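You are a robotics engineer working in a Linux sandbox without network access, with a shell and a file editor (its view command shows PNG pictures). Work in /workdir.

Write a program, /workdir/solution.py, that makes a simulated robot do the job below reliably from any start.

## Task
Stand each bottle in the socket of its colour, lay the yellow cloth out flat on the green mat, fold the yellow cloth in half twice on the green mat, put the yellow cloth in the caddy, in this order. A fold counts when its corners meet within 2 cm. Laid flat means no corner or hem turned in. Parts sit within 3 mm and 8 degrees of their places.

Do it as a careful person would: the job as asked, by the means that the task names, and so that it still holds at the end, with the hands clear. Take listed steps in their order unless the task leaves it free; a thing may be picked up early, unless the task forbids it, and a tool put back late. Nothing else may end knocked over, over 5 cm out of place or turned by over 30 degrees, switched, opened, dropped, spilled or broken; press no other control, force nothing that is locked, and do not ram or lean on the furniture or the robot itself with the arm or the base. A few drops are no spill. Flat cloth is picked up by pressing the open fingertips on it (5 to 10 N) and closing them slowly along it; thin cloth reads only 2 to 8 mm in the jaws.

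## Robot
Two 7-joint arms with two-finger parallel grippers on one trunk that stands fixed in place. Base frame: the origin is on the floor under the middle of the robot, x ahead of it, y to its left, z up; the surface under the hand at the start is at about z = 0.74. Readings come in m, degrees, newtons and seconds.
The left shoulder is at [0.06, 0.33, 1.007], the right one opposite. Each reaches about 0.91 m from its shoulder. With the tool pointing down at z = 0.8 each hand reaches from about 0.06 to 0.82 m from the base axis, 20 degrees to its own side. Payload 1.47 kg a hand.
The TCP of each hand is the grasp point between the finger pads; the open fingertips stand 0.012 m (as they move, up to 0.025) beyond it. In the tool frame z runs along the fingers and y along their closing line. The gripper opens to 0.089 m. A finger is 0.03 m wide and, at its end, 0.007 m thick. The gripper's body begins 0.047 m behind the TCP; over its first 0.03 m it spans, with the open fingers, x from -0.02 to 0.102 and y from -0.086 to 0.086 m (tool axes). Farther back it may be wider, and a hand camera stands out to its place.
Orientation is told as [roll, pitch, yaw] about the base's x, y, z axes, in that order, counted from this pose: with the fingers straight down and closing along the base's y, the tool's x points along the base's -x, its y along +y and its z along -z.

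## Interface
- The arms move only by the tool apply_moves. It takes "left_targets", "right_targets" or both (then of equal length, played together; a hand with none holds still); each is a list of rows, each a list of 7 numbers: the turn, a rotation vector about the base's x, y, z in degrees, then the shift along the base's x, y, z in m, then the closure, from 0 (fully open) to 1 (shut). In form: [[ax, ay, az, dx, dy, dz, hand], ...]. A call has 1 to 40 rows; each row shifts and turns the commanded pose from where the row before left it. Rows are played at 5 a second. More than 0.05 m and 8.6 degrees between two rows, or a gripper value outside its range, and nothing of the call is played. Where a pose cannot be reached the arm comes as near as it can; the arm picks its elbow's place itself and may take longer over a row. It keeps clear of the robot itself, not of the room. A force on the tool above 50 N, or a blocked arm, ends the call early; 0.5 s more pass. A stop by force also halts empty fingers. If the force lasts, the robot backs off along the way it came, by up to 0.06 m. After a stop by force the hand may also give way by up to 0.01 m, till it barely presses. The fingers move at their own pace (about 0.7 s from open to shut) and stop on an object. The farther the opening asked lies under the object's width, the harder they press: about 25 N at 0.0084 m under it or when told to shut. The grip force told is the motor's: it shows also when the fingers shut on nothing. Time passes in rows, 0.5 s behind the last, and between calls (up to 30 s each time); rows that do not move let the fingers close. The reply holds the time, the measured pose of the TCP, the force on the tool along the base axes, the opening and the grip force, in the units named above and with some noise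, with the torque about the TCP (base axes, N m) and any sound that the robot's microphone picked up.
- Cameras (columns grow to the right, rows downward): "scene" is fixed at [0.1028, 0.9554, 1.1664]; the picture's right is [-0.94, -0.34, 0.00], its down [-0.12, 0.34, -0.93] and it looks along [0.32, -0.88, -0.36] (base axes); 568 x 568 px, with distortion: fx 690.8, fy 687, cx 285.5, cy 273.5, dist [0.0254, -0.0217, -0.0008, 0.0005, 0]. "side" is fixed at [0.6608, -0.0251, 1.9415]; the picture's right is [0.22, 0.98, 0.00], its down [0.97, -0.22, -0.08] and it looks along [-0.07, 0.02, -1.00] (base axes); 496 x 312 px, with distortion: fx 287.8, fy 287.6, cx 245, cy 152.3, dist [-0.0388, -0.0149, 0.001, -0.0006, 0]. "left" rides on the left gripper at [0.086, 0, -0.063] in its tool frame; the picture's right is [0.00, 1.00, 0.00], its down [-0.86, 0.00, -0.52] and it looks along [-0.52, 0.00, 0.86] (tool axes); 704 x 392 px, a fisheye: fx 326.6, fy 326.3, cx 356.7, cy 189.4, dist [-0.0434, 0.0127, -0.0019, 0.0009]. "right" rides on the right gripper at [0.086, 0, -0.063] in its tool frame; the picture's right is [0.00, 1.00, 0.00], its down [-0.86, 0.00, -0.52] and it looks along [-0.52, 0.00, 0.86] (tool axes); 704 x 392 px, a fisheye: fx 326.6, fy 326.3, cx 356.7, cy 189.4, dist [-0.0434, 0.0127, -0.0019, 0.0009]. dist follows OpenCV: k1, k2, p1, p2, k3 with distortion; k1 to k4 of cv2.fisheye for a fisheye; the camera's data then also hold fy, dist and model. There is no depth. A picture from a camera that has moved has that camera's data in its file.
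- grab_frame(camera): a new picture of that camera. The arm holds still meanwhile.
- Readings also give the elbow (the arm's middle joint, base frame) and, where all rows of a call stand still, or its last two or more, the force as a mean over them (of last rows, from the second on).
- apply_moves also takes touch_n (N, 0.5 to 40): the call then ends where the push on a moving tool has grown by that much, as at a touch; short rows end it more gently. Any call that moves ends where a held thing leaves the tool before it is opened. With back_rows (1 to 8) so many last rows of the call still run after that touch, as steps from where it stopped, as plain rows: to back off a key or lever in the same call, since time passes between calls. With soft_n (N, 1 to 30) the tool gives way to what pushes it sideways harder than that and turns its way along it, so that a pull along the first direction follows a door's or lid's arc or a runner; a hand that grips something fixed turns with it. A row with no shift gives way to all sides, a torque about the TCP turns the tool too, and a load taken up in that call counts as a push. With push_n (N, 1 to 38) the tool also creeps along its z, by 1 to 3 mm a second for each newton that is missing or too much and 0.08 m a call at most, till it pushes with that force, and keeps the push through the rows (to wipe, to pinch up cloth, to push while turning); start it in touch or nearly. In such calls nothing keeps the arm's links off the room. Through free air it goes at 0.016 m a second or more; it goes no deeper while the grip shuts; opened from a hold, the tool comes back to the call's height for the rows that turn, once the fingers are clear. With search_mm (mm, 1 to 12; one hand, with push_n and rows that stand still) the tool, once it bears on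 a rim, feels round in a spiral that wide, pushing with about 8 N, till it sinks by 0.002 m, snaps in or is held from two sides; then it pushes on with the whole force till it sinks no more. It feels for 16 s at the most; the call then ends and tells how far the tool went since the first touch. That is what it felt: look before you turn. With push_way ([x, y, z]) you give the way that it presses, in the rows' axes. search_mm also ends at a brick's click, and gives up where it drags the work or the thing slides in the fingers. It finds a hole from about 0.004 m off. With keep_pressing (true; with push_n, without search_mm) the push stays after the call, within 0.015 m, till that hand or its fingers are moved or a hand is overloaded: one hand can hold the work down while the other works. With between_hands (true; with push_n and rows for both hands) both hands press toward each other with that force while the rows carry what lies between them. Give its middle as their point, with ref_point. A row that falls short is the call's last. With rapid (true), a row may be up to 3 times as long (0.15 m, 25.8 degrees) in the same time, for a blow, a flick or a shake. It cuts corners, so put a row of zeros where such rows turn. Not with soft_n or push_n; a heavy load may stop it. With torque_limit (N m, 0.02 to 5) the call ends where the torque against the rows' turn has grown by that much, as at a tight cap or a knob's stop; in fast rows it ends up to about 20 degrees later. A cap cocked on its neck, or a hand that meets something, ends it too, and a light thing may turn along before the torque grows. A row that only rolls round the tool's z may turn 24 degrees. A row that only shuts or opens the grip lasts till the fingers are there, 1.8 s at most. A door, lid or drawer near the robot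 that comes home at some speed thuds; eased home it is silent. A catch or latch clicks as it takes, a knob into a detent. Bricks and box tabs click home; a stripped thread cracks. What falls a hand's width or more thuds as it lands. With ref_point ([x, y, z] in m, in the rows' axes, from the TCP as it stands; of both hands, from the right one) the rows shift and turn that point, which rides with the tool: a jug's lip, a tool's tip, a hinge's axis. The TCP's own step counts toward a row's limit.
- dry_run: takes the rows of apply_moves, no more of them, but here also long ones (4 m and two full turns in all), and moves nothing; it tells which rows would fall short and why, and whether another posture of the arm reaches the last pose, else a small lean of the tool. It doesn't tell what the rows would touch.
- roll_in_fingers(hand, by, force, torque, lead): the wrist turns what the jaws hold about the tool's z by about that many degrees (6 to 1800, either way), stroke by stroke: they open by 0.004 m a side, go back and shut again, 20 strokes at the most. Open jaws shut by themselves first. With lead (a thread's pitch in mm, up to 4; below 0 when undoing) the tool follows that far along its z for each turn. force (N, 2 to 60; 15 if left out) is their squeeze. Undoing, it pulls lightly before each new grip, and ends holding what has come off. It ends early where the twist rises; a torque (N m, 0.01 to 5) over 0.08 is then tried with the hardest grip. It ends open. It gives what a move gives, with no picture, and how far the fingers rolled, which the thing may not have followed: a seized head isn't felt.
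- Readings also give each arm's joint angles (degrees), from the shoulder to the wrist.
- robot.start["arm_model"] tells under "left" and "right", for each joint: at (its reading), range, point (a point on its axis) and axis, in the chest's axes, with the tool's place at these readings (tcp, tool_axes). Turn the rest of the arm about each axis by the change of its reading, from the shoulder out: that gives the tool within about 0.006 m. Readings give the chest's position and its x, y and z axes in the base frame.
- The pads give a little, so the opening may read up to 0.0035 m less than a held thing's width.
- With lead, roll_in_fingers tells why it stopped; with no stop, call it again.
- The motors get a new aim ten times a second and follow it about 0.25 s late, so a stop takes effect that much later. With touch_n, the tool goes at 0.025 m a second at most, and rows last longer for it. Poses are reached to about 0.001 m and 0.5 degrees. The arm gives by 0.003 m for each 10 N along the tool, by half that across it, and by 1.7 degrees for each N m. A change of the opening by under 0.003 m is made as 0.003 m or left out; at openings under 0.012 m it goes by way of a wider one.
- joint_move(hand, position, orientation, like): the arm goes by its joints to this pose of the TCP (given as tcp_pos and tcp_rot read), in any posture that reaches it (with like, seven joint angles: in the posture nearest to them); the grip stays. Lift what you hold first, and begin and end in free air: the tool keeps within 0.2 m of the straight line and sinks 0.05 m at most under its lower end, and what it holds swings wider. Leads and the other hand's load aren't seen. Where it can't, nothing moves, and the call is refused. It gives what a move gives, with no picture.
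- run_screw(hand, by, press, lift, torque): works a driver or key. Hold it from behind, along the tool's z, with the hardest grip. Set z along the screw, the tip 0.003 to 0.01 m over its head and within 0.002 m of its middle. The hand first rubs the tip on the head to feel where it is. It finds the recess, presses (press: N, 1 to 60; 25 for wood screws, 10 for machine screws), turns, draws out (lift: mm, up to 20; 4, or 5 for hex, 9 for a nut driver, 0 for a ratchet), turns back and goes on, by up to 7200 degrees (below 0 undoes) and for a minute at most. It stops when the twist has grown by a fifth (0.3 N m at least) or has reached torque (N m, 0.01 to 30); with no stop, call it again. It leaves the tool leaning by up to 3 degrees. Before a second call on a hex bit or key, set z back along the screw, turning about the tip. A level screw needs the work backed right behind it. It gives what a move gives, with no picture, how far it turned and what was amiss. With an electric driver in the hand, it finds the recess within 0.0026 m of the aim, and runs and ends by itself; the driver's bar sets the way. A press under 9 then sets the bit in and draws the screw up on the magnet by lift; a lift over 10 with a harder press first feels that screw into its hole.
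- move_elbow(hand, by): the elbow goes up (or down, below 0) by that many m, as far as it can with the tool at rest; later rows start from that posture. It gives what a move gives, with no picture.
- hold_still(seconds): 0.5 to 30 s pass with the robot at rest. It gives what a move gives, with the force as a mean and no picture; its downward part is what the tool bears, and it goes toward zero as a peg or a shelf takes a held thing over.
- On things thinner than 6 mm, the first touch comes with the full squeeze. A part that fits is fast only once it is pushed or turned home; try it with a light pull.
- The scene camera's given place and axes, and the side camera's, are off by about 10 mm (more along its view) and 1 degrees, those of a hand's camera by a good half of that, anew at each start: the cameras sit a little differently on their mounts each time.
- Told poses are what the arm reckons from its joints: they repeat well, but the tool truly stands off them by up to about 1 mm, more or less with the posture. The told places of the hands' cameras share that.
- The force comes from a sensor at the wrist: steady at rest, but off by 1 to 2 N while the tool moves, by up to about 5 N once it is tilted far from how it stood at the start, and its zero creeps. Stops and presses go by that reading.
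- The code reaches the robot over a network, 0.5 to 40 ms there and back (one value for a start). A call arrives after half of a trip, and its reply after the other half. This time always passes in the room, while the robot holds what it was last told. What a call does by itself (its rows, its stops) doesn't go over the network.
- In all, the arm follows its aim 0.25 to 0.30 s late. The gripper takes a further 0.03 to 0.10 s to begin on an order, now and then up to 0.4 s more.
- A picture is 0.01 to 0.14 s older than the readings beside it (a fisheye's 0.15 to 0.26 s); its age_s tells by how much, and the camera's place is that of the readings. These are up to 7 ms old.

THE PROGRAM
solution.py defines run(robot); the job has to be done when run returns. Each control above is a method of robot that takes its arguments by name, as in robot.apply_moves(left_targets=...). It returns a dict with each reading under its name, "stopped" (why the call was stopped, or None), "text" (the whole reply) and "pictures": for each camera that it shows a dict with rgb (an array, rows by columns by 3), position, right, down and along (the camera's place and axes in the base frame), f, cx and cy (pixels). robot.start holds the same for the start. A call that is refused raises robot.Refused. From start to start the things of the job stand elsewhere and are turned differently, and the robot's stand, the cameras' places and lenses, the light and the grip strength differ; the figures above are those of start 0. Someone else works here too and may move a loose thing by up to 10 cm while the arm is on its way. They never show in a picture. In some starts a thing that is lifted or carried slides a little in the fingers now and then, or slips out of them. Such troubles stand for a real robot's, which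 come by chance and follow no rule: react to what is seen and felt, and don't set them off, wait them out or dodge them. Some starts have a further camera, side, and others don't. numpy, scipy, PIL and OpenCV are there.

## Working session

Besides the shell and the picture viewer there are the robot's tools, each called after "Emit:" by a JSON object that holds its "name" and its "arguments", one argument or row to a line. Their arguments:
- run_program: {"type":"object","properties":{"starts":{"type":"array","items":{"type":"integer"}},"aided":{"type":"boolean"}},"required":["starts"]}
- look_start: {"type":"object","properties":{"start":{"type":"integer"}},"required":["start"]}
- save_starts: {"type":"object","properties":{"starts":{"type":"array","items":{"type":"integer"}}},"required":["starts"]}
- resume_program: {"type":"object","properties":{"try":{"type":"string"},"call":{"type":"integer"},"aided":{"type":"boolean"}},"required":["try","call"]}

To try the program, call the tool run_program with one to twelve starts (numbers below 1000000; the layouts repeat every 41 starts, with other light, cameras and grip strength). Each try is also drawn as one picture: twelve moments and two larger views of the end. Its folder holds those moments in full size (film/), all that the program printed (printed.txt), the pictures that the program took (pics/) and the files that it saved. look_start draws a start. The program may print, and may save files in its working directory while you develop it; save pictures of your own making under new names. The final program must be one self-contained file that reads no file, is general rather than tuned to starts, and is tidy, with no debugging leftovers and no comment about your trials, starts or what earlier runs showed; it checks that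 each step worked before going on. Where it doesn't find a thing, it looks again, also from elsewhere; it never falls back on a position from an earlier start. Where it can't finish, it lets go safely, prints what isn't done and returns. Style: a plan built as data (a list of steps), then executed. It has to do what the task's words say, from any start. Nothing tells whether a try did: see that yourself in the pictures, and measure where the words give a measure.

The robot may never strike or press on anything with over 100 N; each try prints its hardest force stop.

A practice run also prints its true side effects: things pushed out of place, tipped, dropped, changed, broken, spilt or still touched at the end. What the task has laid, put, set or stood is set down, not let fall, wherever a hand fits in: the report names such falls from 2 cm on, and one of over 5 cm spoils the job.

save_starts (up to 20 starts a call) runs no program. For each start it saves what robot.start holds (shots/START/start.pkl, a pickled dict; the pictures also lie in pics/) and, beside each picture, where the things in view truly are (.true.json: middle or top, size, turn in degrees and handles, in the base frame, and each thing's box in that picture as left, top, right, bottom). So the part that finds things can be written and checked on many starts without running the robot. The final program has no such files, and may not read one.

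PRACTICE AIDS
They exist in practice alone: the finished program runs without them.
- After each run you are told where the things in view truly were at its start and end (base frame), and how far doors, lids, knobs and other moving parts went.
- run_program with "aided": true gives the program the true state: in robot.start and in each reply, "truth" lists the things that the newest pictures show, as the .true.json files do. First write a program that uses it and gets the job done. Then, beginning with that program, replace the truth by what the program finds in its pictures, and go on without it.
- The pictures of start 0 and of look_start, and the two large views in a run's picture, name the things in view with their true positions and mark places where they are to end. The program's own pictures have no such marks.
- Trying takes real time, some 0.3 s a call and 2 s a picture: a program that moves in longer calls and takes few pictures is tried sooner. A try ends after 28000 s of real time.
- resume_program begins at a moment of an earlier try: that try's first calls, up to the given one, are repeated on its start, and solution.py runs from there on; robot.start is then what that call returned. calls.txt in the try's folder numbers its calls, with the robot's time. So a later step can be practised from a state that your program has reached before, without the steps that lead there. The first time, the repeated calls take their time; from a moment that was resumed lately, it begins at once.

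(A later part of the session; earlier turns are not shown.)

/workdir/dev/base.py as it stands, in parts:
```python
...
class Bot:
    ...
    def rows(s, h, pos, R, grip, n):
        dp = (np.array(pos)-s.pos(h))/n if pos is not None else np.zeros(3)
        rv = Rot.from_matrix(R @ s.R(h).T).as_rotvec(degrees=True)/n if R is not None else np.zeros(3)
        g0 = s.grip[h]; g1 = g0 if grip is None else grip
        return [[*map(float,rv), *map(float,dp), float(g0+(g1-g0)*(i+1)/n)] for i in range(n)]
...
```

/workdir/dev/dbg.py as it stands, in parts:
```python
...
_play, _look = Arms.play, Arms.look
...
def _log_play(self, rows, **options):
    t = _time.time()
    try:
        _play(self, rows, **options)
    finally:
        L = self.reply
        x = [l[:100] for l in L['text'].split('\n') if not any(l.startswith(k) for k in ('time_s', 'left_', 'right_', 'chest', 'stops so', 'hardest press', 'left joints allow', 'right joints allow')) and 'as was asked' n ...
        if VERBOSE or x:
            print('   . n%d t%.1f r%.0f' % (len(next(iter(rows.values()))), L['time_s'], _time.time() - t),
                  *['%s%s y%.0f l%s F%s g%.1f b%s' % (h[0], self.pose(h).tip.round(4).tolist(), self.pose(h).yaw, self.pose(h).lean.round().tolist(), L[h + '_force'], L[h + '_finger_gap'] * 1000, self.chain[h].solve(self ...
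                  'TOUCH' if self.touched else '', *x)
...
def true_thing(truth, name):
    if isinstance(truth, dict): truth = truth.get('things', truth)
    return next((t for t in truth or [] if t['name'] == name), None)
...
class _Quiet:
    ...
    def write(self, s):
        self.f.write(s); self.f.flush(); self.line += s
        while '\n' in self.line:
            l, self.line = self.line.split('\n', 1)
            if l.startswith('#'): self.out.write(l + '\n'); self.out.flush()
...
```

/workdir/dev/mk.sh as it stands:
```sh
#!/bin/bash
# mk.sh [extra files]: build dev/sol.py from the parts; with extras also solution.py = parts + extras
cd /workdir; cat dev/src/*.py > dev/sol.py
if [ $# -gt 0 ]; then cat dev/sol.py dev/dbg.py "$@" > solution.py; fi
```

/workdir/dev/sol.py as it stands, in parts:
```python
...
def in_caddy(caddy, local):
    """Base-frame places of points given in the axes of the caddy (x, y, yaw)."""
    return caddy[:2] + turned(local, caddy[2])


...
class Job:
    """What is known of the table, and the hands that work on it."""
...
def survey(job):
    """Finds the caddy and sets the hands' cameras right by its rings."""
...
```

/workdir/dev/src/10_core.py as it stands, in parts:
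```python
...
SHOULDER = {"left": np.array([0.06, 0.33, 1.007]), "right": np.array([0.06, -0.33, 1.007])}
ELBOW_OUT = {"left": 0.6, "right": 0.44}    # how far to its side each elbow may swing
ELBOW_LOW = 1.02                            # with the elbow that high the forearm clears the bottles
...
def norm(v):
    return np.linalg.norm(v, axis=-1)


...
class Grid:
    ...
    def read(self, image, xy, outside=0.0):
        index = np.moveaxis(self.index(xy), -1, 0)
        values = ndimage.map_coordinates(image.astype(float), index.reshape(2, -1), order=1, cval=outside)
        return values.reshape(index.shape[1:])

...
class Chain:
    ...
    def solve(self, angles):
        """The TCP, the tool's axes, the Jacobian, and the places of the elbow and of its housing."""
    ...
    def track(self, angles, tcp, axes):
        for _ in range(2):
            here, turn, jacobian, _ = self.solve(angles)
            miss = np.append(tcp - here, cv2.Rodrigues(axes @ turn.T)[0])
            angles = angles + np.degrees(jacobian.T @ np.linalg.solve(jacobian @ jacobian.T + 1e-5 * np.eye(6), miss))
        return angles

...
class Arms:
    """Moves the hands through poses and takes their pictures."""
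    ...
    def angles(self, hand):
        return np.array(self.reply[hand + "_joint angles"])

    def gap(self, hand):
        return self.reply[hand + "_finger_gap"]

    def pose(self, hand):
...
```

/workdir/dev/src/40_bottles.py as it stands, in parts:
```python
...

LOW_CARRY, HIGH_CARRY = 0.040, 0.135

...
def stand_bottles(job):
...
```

View /workdir/dev/m1.png

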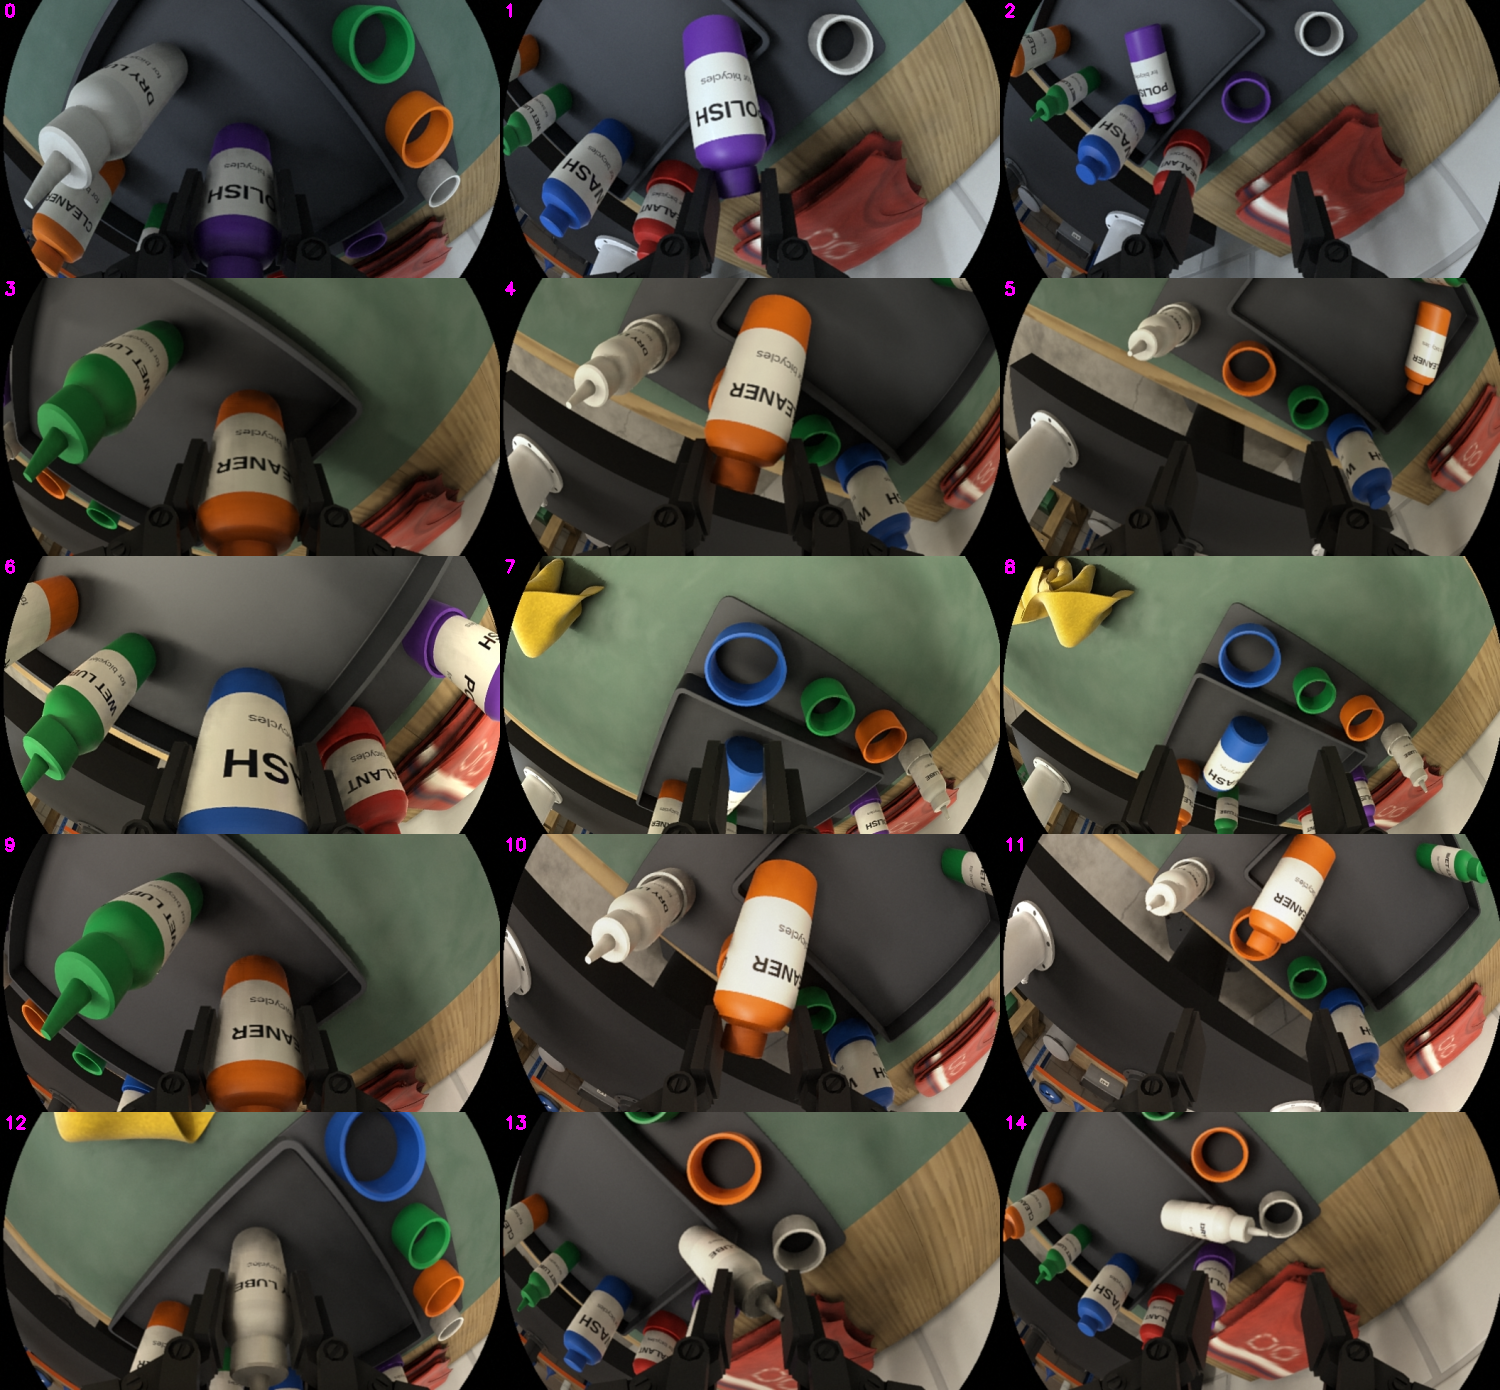

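```bash
cd /workdir/dev; grep -h "^plan" ../runs/038*/log.txt | awk '{print $NF}' | sort | uniq -c; grep -h "^hover" ../runs/038*/log.txt | sed 's/.*\] \[/[/' | tr -d '[]' | awk '{d=sqrt($1*$1+$2*$2); if(d>0.002) print d,$3}' | sort -n | tail -5
sed -i 's/^LOW_CARRY, HIGH_CARRY = 0.040, 0.135/LOW_CARRY, HIGH_CARRY = 0.075, 0.16/' src/40_bottles.py
sed -i 's/"right": 0.44}    # how far/"right": 0.40}    # how far/' src/10_core.py
python3 - <<'E'
s=open('/workdir/dev/dbg.py').read()
s=s.replace('''    t = _time.time()
    try:
        _play(self, rows, **options)
''','''    t = _time.time(); guess = {}
    for h, r in rows.items():
        q = self.angles(h); tcp, ax = self.chain[h].solve(q)[:2]
        for row in r:
            tcp = tcp + row[3:6]; ax = Rotation.from_rotvec(row[:3], degrees=True).as_matrix() @ ax; q = self.chain[h].track(q, tcp, ax)
        guess[h] = self.chain[h].solve(q)[3][1][1:].round(2)
    try:
        _play(self, rows, **options)
''')
s=s.replace("g%.1f b%s' %","g%.1f b%s p%s' %").replace("[3][1][1:].round(2)) for h in rows]","[3][1][1:].round(2), guess[h]) for h in rows]")
open('/workdir/dev/dbg.py','w').write(s)
E
cat > u2.py <<'E'
NAMES={'blue':'bike wash bottle','green':'wet lube bottle','orange':'chain cleaner bottle','white':'dry lube bottle','purple':'frame polish bottle','red':'tyre sealant bottle'}
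_sb=stand_bottle
def stand_bottle(job,bottle,hand,grasp,seat,lift):
    arms=job.arms; L=[]; lk=Arms.look
    def look(self,h):
        v=lk(self,h); t=true_thing(v.truth,NAMES[bottle.name]); p=self.pose(h)
        L.append((t,p,v,self.gap(h))); return v
    Arms.look=look
    try: _sb(job,bottle,hand,grasp,seat,lift)
    finally:
        Arms.look=lk
        o=''
        if len(L)>2 and L[1][0] and L[2][0]:
            r=[(np.array(t['centre'])-p.tcp)@p.axes for t,p,v,g in L[1:3]]
            if norm(r[1]-r[0])>0.003: o+=' slid %s tilt %s gap %.4f'%(((r[1]-r[0])*1000).round().astype(int).tolist(),L[2][0]['tilt'],L[2][3])
        if len(L)>3 and L[3][0]:
            e=round(1000*norm(np.array(L[3][0]['centre'][:2])-in_caddy(job.caddy,bottle.socket)))
            if e>3 or o: o+=' end %d'%e
        if o: print('#',bottle.name,o)
def run(robot):
    job=Job(robot); survey(job)
    try: stand_bottles(job)
    except Trouble as e: print('# TROUBLE',e)
E
./mk.sh dev/u2.py
```

```text
     63 0.04)
0.00203961 0.6153846153846154
0.00210238 0.8507462686567164
0.00265707 0.864406779661017
0.00266271 0.7924528301886793
```

Emit:
{"name": "run_program", "arguments": {
  "starts": [101,105,107,109,110],
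  "aided": true
}}

```text
start 101: the program ran to its end; ended at 173 s after 93 calls; force stops 0; side effects: none; picture: runs/039_start101/film.png
truly, at the start (base frame, m): bike wash bottle middle [0.318, -0.217, 0.803], turned -110.0 degrees; wet lube bottle middle [0.31, -0.139, 0.799], turned -97.0 degrees; chain cleaner bottle middle [0.32, -0.065, 0.798], turned -84.0 degrees; dry lube bottle middle [0.422, -0.063, 0.799], turned -70.0 degrees; frame polish bottle middle [0.415, -0.135, 0.794], turned -70.0 degrees; tyre sealant bottle middle [0.424, -0.215, 0.801], turned -70.0 degrees; yellow cloth middle [0.449, 0.246, 0.758], its own corners [[0.466, 0.093, 0.743], [0.447, 0.229, 0.741], [0.354, 0.35, 0.741], [0.551, 0.265, 0.741]], 31% lying open; green mat top [0.51, 0.025, 0.74], turned -90.0 degrees; caddy top [0.375, -0.141, 0.744], turned -90.0 degrees; folded red jersey middle [0.405, -0.475, 0.771], turned -89.0 degrees; folded red jersey middle [0.415, -0.47, 0.75], turned -91.0 degrees; care caddy middle [0.41, -0.175, 0.755], turned -90.0 degrees; red junior jersey middle [0.723, 0.25, 0.772], its own corners (two of the hem, then the upper outer ends) [[0.644, 0.245, 0.741], [0.716, 0.253, 0.741], [0.772, 0.151, 0.741], [0.668, 0.326, 0.741]], the middle of its top edge [0.807, 0.227, 0.745], 21% lying open
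truly, at the end (base frame, m): bike wash bottle middle [0.519, -0.057, 0.803], turned -109.0 degrees; wet lube bottle middle [0.52, -0.132, 0.799], turned -97.0 degrees; chain cleaner bottle middle [0.519, -0.211, 0.798], turned -84.0 degrees; dry lube bottle middle [0.521, -0.294, 0.799], turned -70.0 degrees; frame polish bottle middle [0.425, -0.295, 0.794], turned -70.0 degrees; tyre sealant bottle middle [0.325, -0.294, 0.801], turned -68.0 degrees; yellow cloth middle [0.449, 0.246, 0.758], its own corners [[0.466, 0.093, 0.743], [0.447, 0.229, 0.741], [0.354, 0.35, 0.741], [0.551, 0.265, 0.741]], 31% lying open; green mat top [0.51, 0.025, 0.74], turned -90.0 degrees; caddy top [0.375, -0.141, 0.744], turned -90.0 degrees; care caddy middle [0.41, -0.175, 0.755], turned -90.0 degrees; new bearing middle [0.538, 0.513, 0.762], turned -90.0 degrees; scrap tin middle [0.625, 0.475, 0.754], turned -90.0 degrees; folded red jersey middle [0.405, -0.475, 0.771], turned -89.0 degrees; folded red jersey middle [0.415, -0.47, 0.75], turned -91.0 degrees; red steerer sleeve middle [0.54, 0.73, 0.765], turned -90.0 degrees; pedal leaflet middle [0.924, -0.085, 0.873], turned -90.0 degrees

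start 105: the program ran to its end; ended at 166 s after 89 calls; force stops 0; side effects: none; picture: runs/039_start105/film.png
truly, at the start (base frame, m): bike wash bottle middle [0.544, 0.064, 0.803], turned 65.0 degrees; wet lube bottle middle [0.545, -0.015, 0.799], turned 78.0 degrees; chain cleaner bottle middle [0.528, -0.088, 0.798], turned 91.0 degrees; dry lube bottle middle [0.427, -0.08, 0.799], turned 105.0 degrees; frame polish bottle middle [0.44, -0.009, 0.794], turned 105.0 degrees; tyre sealant bottle middle [0.439, 0.071, 0.801], turned 105.0 degrees; yellow cloth middle [0.495, 0.326, 0.759], its own corners [[0.513, 0.183, 0.741], [0.522, 0.33, 0.741], [0.385, 0.42, 0.741], [0.606, 0.359, 0.741]], 32% lying open; green mat top [0.56, 0.125, 0.74], turned -90.0 degrees; caddy top [0.481, -0.007, 0.744], turned 85.0 degrees; care caddy middle [0.449, 0.03, 0.755], turned 85.0 degrees; folded red jersey middle [0.455, -0.375, 0.771], turned -89.0 degrees; folded red jersey middle [0.465, -0.37, 0.75], turned -91.0 degrees
truly, at the end (base frame, m): bike wash bottle middle [0.328, -0.078, 0.803], turned 66.0 degrees; wet lube bottle middle [0.335, -0.001, 0.799], turned 77.0 degrees; chain cleaner bottle middle [0.343, 0.075, 0.798], turned 91.0 degrees; dry lube bottle middle [0.35, 0.159, 0.799], turned 105.0 degrees; frame polish bottle middle [0.446, 0.151, 0.794], turned 105.0 degrees; tyre sealant bottle middle [0.545, 0.142, 0.801], turned 105.0 degrees; yellow cloth middle [0.495, 0.326, 0.759], its own corners [[0.513, 0.183, 0.741], [0.522, 0.33, 0.741], [0.385, 0.42, 0.741], [0.606, 0.359, 0.741]], 32% lying open; green mat top [0.56, 0.125, 0.74], turned -90.0 degrees; caddy top [0.481, -0.007, 0.744], turned 85.0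 degrees; care caddy middle [0.449, 0.03, 0.755], turned 85.0 degrees; new bearing middle [0.588, 0.613, 0.762], turned -90.0 degrees; folded red jersey middle [0.455, -0.375, 0.771], turned -89.0 degrees; folded red jersey middle [0.465, -0.37, 0.75], turned -91.0 degrees; scrap tin middle [0.675, 0.575, 0.754], turned -90.0 degrees

start 107: the program ran to its end; ended at 174 s after 94 calls; force stops 0; side effects: none; picture: runs/039_start107/film.png
truly, at the start (base frame, m): bike wash bottle middle [0.368, -0.117, 0.803], turned -110.0 degrees; wet lube bottle middle [0.36, -0.039, 0.799], turned -97.0 degrees; chain cleaner bottle middle [0.37, 0.035, 0.798], turned -84.0 degrees; dry lube bottle middle [0.472, 0.037, 0.799], turned -70.0 degrees; frame polish bottle middle [0.465, -0.035, 0.794], turned -70.0 degrees; tyre sealant bottle middle [0.474, -0.115, 0.801], turned -70.0 degrees; yellow cloth middle [0.536, 0.301, 0.763], its own corners [[0.57, 0.178, 0.741], [0.564, 0.311, 0.741], [0.433, 0.429, 0.741], [0.601, 0.29, 0.745]], 26% lying open; green mat top [0.56, 0.125, 0.74], turned -90.0 degrees; caddy top [0.425, -0.041, 0.744], turned -90.0 degrees; folded red jersey middle [0.455, -0.375, 0.771], turned -89.0 degrees; folded red jersey middle [0.465, -0.37, 0.75], turned -91.0 degrees; care caddy middle [0.46, -0.075, 0.755], turned -90.0 degrees; red junior jersey middle [0.773, 0.35, 0.772], its own corners (two of the hem, then the upper outer ends) [[0.694, 0.345, 0.741], [0.766, 0.354, 0.741], [0.822, 0.251, 0.741], [0.718, 0.426, 0.741]], the middle of its top edge [0.857, 0.327, 0.745], 21% lying open
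truly, at the end (base frame, m): bike wash bottle middle [0.57, 0.043, 0.803], turned -109.0 degrees; wet lube bottle middle [0.393, -0.038, 0.799], turned -106.0 degrees; chain cleaner bottle middle [0.571, -0.11, 0.798], turned -84.0 degrees; dry lube bottle middle [0.571, -0.194, 0.799], turned -70.0 degrees; frame polish bottle middle [0.476, -0.194, 0.794], turned -70.0 degrees; tyre sealant bottle middle [0.376, -0.195, 0.801], turned -66.0 degrees; yellow cloth middle [0.536, 0.301, 0.763], its own corners [[0.57, 0.178, 0.741], [0.564, 0.311, 0.741], [0.433, 0.429, 0.741], [0.601, 0.29, 0.745]], 26% lying open; green mat top [0.56, 0.125, 0.74], turned -90.0 degrees; caddy top [0.425, -0.041, 0.744], turned -90.0 degrees; care caddy middle [0.46, -0.075, 0.755], turned -90.0 degrees; new bearing middle [0.588, 0.613, 0.762], turned -90.0 degrees; folded red jersey middle [0.455, -0.375, 0.771], turned -89.0 degrees; folded red jersey middle [0.465, -0.37, 0.75], turned -91.0 degrees; pedal leaflet middle [0.974, 0.015, 0.873], turned -90.0 degrees; scrap tin middle [0.675, 0.575, 0.754], turned -90.0 degrees
# green  slid [-19, 34, 74] tilt 0 gap 0.0000 end 178

start 109: the program ran to its end; ended at 161 s after 88 calls; force stops 0; side effects: none; picture: runs/039_start109/film.png
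truly, at the start (base frame, m): bike wash bottle middle [0.515, 0.075, 0.803], turned 72.0 degrees; wet lube bottle middle [0.525, -0.003, 0.799], turned 85.0 degrees; chain cleaner bottle middle [0.518, -0.077, 0.798], turned 98.0 degrees; dry lube bottle middle [0.416, -0.082, 0.799], turned 112.0 degrees; frame polish bottle middle [0.42, -0.01, 0.794], turned 112.0 degrees; tyre sealant bottle middle [0.409, 0.07, 0.801], turned 112.0 degrees; yellow cloth middle [0.495, 0.326, 0.759], its own corners [[0.518, 0.19, 0.744], [0.523, 0.329, 0.741], [0.385, 0.42, 0.741], [0.606, 0.359, 0.741]], 32% lying open; green mat top [0.56, 0.125, 0.74], turned -90.0 degrees; caddy top [0.46, -0.003, 0.744], turned 92.0 degrees; folded red jersey middle [0.455, -0.375, 0.771], turned -89.0 degrees; folded red jersey middle [0.465, -0.371, 0.75], turned -91.0 degrees; care caddy middle [0.424, 0.03, 0.755], turned 92.0 degrees; red junior jersey middle [0.773, 0.349, 0.772], its own corners (two of the hem, then the upper outer ends) [[0.694, 0.345, 0.741], [0.766, 0.353, 0.741], [0.822, 0.251, 0.741], [0.718, 0.426, 0.741]], the middle of its top edge [0.857, 0.327, 0.745], 21% lying open
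truly, at the end (base frame, m): bike wash bottle middle [0.318, -0.091, 0.803], turned 72.0 degrees; wet lube bottle middle [0.314, -0.015, 0.799], turned 84.0 degrees; chain cleaner bottle middle [0.313, 0.062, 0.798], turned 92.0 degrees; dry lube bottle middle [0.31, 0.145, 0.799], turned 112.0 degrees; frame polish bottle middle [0.404, 0.15, 0.794], turned 112.0 degrees; tyre sealant bottle middle [0.505, 0.154, 0.801], turned 109.0 degrees; yellow cloth middle [0.495, 0.326, 0.759], its own corners [[0.518, 0.19, 0.744], [0.523, 0.329, 0.741], [0.385, 0.42, 0.741], [0.606, 0.359, 0.741]], 32% lying open; green mat top [0.56, 0.125, 0.74], turned -90.0 degrees; caddy top [0.46, -0.003, 0.744], turned 92.0 degrees; care caddy middle [0.424, 0.03, 0.755], turned 92.0 degrees; new bearing middle [0.588, 0.613, 0.762], turned -90.0 degrees; folded red jersey middle [0.455, -0.375, 0.771], turned -89.0 degrees; folded red jersey middle [0.465, -0.371, 0.75], turned -91.0 degrees; scrap tin middle [0.675, 0.575, 0.754], turned -90.0 degrees
# orange  slid [0, 1, 76] tilt 0 gap 0.0159 end 0

start 110: the program ran to its end; ended at 169 s after 92 calls; force stops 0; side effects: none; picture: runs/039_start110/film.png
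truly, at the start (base frame, m): bike wash bottle middle [0.418, -0.117, 0.803], turned -110.0 degrees; wet lube bottle middle [0.41, -0.039, 0.799], turned -97.0 degrees; chain cleaner bottle middle [0.42, 0.035, 0.798], turned -84.0 degrees; dry lube bottle middle [0.522, 0.037, 0.799], turned -70.0 degrees; frame polish bottle middle [0.515, -0.035, 0.794], turned -70.0 degrees; tyre sealant bottle middle [0.524, -0.115, 0.801], turned -70.0 degrees; yellow cloth middle [0.542, 0.258, 0.759], its own corners [[0.574, 0.119, 0.741], [0.546, 0.258, 0.741], [0.428, 0.382, 0.741], [0.631, 0.272, 0.741]], 31% lying open; green mat top [0.61, 0.125, 0.74], turned -90.0 degrees; caddy top [0.475, -0.041, 0.744], turned -90.0 degrees; folded red jersey middle [0.505, -0.374, 0.771], turned -89.0 degrees; folded red jersey middle [0.515, -0.37, 0.75], turned -91.0 degrees; care caddy middle [0.51, -0.075, 0.755], turned -90.0 degrees
truly, at the end (base frame, m): bike wash bottle middle [0.62, 0.042, 0.803], turned -110.0 degrees; wet lube bottle middle [0.62, -0.033, 0.799], turned -97.0 degrees; chain cleaner bottle middle [0.619, -0.112, 0.798], turned -84.0 degrees; dry lube bottle middle [0.619, -0.195, 0.799], turned -70.0 degrees; frame polish bottle middle [0.524, -0.195, 0.794], turned -69.0 degrees; tyre sealant bottle middle [0.424, -0.195, 0.801], turned -68.0 degrees; yellow cloth middle [0.542, 0.258, 0.759], its own corners [[0.574, 0.119, 0.741], [0.546, 0.258, 0.741], [0.428, 0.382, 0.741], [0.631, 0.272, 0.741]], 31% lying open; green mat top [0.61, 0.125, 0.74], turned -90.0 degrees; caddy top [0.475, -0.041, 0.744], turned -90.0 degrees; care caddy middle [0.51, -0.075, 0.755], turned -90.0 degrees; folded red jersey middle [0.505, -0.374, 0.771],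 turned -89.0 degrees; folded red jersey middle [0.515, -0.37, 0.75], turned -91.0 degrees; new bearing middle [0.638, 0.613, 0.762], turned -90.0 degrees; pedal leaflet middle [1.024, 0.015, 0.873], turned -90.0 degrees
# red  slid [1, 0, 3] tilt 0 gap 0.0424 end 1
```

```bash
cd /workdir/runs; python3 - <<'E'
import re,glob,numpy as np
R=[]
for f in glob.glob('039*/log.txt'):
    for l in open(f):
        for m in re.finditer(r'([lr])\[[^\]]*\] y(-?\d+) .*?b\[([^\]]*)\] p\[([^\]]*)\]',l):
            b=np.array(m[3].split(),float);p=np.array(m[4].split(),float); R.append((m[1],int(l.split()[1][1:]),*b,*p))
for h in 'lr':
    a=np.array([r[1:] for r in R if r[0]==h]); d=a[:,1]-a[:,3]
    print(h,len(a),'b range',a[:,1].min(),a[:,1].max(),'err pct',np.percentile(d,[0,1,5,50,95,99,100]).round(3),'z err',np.percentile(a[:,2]-a[:,4],[0,1,99,100]).round(3))
    print(a[np.argsort(d)[:4]])
E
grep -c tuck 039*/log.txt; grep -B1 -A1 "left the tool" 039_start107/log.txt | cut -c1-250; grep -A7 "^plan orange" 039_start109/log.txt | cut -c1-200 | tail -5; grep -n -B3 -A1 "trouble" 037_start3/log.txt | cut -c1-300
```

```text
l 30 b range 0.12 0.27 err pct [-0.01  -0.01  -0.01   0.     0.     0.007  0.01 ] z err [0.    0.    0.007 0.01 ]
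[[14.    0.22  1.29  0.23  1.29]
 [15.    0.22  1.3   0.23  1.3 ]
 [12.    0.23  1.3   0.24  1.3 ]
 [14.    0.23  1.3   0.24  1.3 ]]
r 235 b range -0.4 -0.18 err pct [-0.02 -0.01 -0.01  0.    0.01  0.01  0.02] z err [-0.01 -0.01  0.01  0.06]
[[ 8.   -0.27  1.27 -0.25  1.27]
 [17.   -0.36  1.29 -0.34  1.23]
 [ 5.   -0.2   1.24 -0.19  1.24]
 [11.   -0.3   1.32 -0.29  1.32]]
039_start101/log.txt:9
039_start105/log.txt:5
039_start107/log.txt:10
039_start109/log.txt:4
039_start110/log.txt:8
   . n1 t160.1 r2 r[0.3599, -0.0376, 0.7896] y-240 l[-0.0, -0.0] F[-0.4, 0.1, 0.6] g32.1 b[-0.35  1.29] p[-0.35  1.29] 
   . n17 t162.1 r3 r[0.4325, -0.0363, 0.8636] y-240 l[-0.0, -0.0] F[-0.5, -0.1, 0.4] g0.0 b[-0.36  1.29] p[-0.34  1.23]  stopped in row 8 (right hand): the held thing left the tool; the commanded pose is now the measured 
   . n40 t170.7 r9 r[0.5724, -0.0326, 0.7838] y-240 l[0.0, -0.0] F[-0.3, -0.2, 0.2] g0.0 b[-0.33  1.21] p[-0.33  1.21] 
hover orange right [ 0.5185 -0.0773] [ 0.0001 -0.0008] 0.9545454545454546
   . n12 t131.3 r5 r[0.5186, -0.0773, 0.7869] y-135 l[0.0, -0.0] F[0.4, 0.2, -0.1] g54.9 b[-0.38  1.24] p[-0.38  1.24] 
   . n1 t132.8 r3 r[0.5187, -0.0776, 0.787] y-135 l[0.0, -0.0] F[0.7, -0.1, 0.4] g40.8 b[-0.38  1.24] p[-0.38  1.24] 
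   . n19 t137.2 r6 r[0.3134, 0.0625, 0.8625] y-135 l[-0.0, -0.0] F[0.2, 0.4, -0.1] g15.9 b[-0.33  1.29] p[-0.33  1.29]  stopped in row 19 (right hand): the held thing left the tool; the commanded pose
   . n20 t138.7 r2 r[0.3135, 0.0628, 0.8522] y-135 l[-0.0, -0.0] F[0.0, 0.3, 1.0] g0.0 b[-0.32  1.28] p[-0.31  1.26] TOUCH
22-   . n9 t56.8 r12 l[0.3698, 0.4252, 0.7409] y257 l[1.0, 0.0] F[0.1, -0.1, 7.9] g1.6 b[0.25 1.3 ] r[0.5425, 0.3387, 0.748] y-131 l[21.0, 25.0] F[-0.9, 2.1, 7.0] g2.8 b[-0.16  1.06] 
23-   . n3 t58.2 r6 l[0.3634, 0.4233, 0.8164] y257 l[-0.0, 0.0] F[0.0, 0.5, -0.4] g1.6 b[0.21 1.3 ] r[0.5429, 0.3312, 0.8181] y-131 l[21.0, 24.0] F[0.1, 0.6, -0.8] g2.8 b[-0.17  1.1 ] 
24-   . n23 t61.6 r12 l[0.3859, 0.414, 0.9835] y155 l[-0.0, -17.0] F[0.1, 0.0, -0.1] g0.0 b[0.24 1.31] r[0.4568, 0.2628, 0.9841] y-106 l[8.0, 26.0] F[0.2, 0.5, -0.8] g2.8 b[-0.26  1.21]  stopped in row 15 (left hand): the held thing left the tool; the commanded pose is now the measured 
25:# trouble the cloth slipped from the fingers
26-   . n1 t62.8 r4 l[0.3858, 0.4139, 0.9835] y155 l[-0.0, -17.0] F[0.1, -0.1, 0.2] g30.0 b[0.24 1.31] r[0.4568, 0.2628, 0.9845] y-106 l[8.0, 26.0] F[0.3, 0.5, -0.5] g29.6 b[-0.26  1.21] 
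--
52-   . n3 t118.4 r3 l[0.3644, 0.3731, 0.7387] y77 l[0.0, 0.0] F[0.5, -1.0, 6.5] g46.0 b[0.24 1.3 ] r[0.4912, 0.1271, 0.7398] y-5 l[1.0, 1.0] F[-1.3, 0.9, 6.2] g45.6 b[-0.28  1.11] 
53-   . n9 t127.4 r25 l[0.3657, 0.3725, 0.741] y77 l[1.0, -0.0] F[2.8, -5.0, 7.5] g4.8 b[0.24 1.3 ] r[0.4901, 0.1309, 0.742] y-4 l[0.0, 1.0] F[-1.2, 5.7, 6.7] g6.4 b[-0.28  1.1 ] 
54-   . n3 t128.6 r9 l[0.358, 0.3746, 0.8149] y77 l[-1.0, 0.0] F[0.0, 0.3, 0.2] g2.0 b[0.24 1.3 ] r[0.4918, 0.1191, 0.8124] y-5 l[-0.0, -1.0] F[0.0, 0.3, -0.1] g0.0 b[-0.29  1.14]  stopped in row 3 (right hand): the held thing left the tool; the commanded pose is now the measured 
55:# trouble the cloth slipped from the fingers
56-   . n1 t129.7 r2 l[0.358, 0.3746, 0.8149] y77 l[-1.0, 0.0] F[0.1, 0.0, -0.1] g30.0 b[0.24 1.3 ] r[0.492, 0.1192, 0.8125] y-6 l[-0.0, -1.0] F[-0.1, 0.4, 0.3] g30.0 b[-0.29  1.14] 
```

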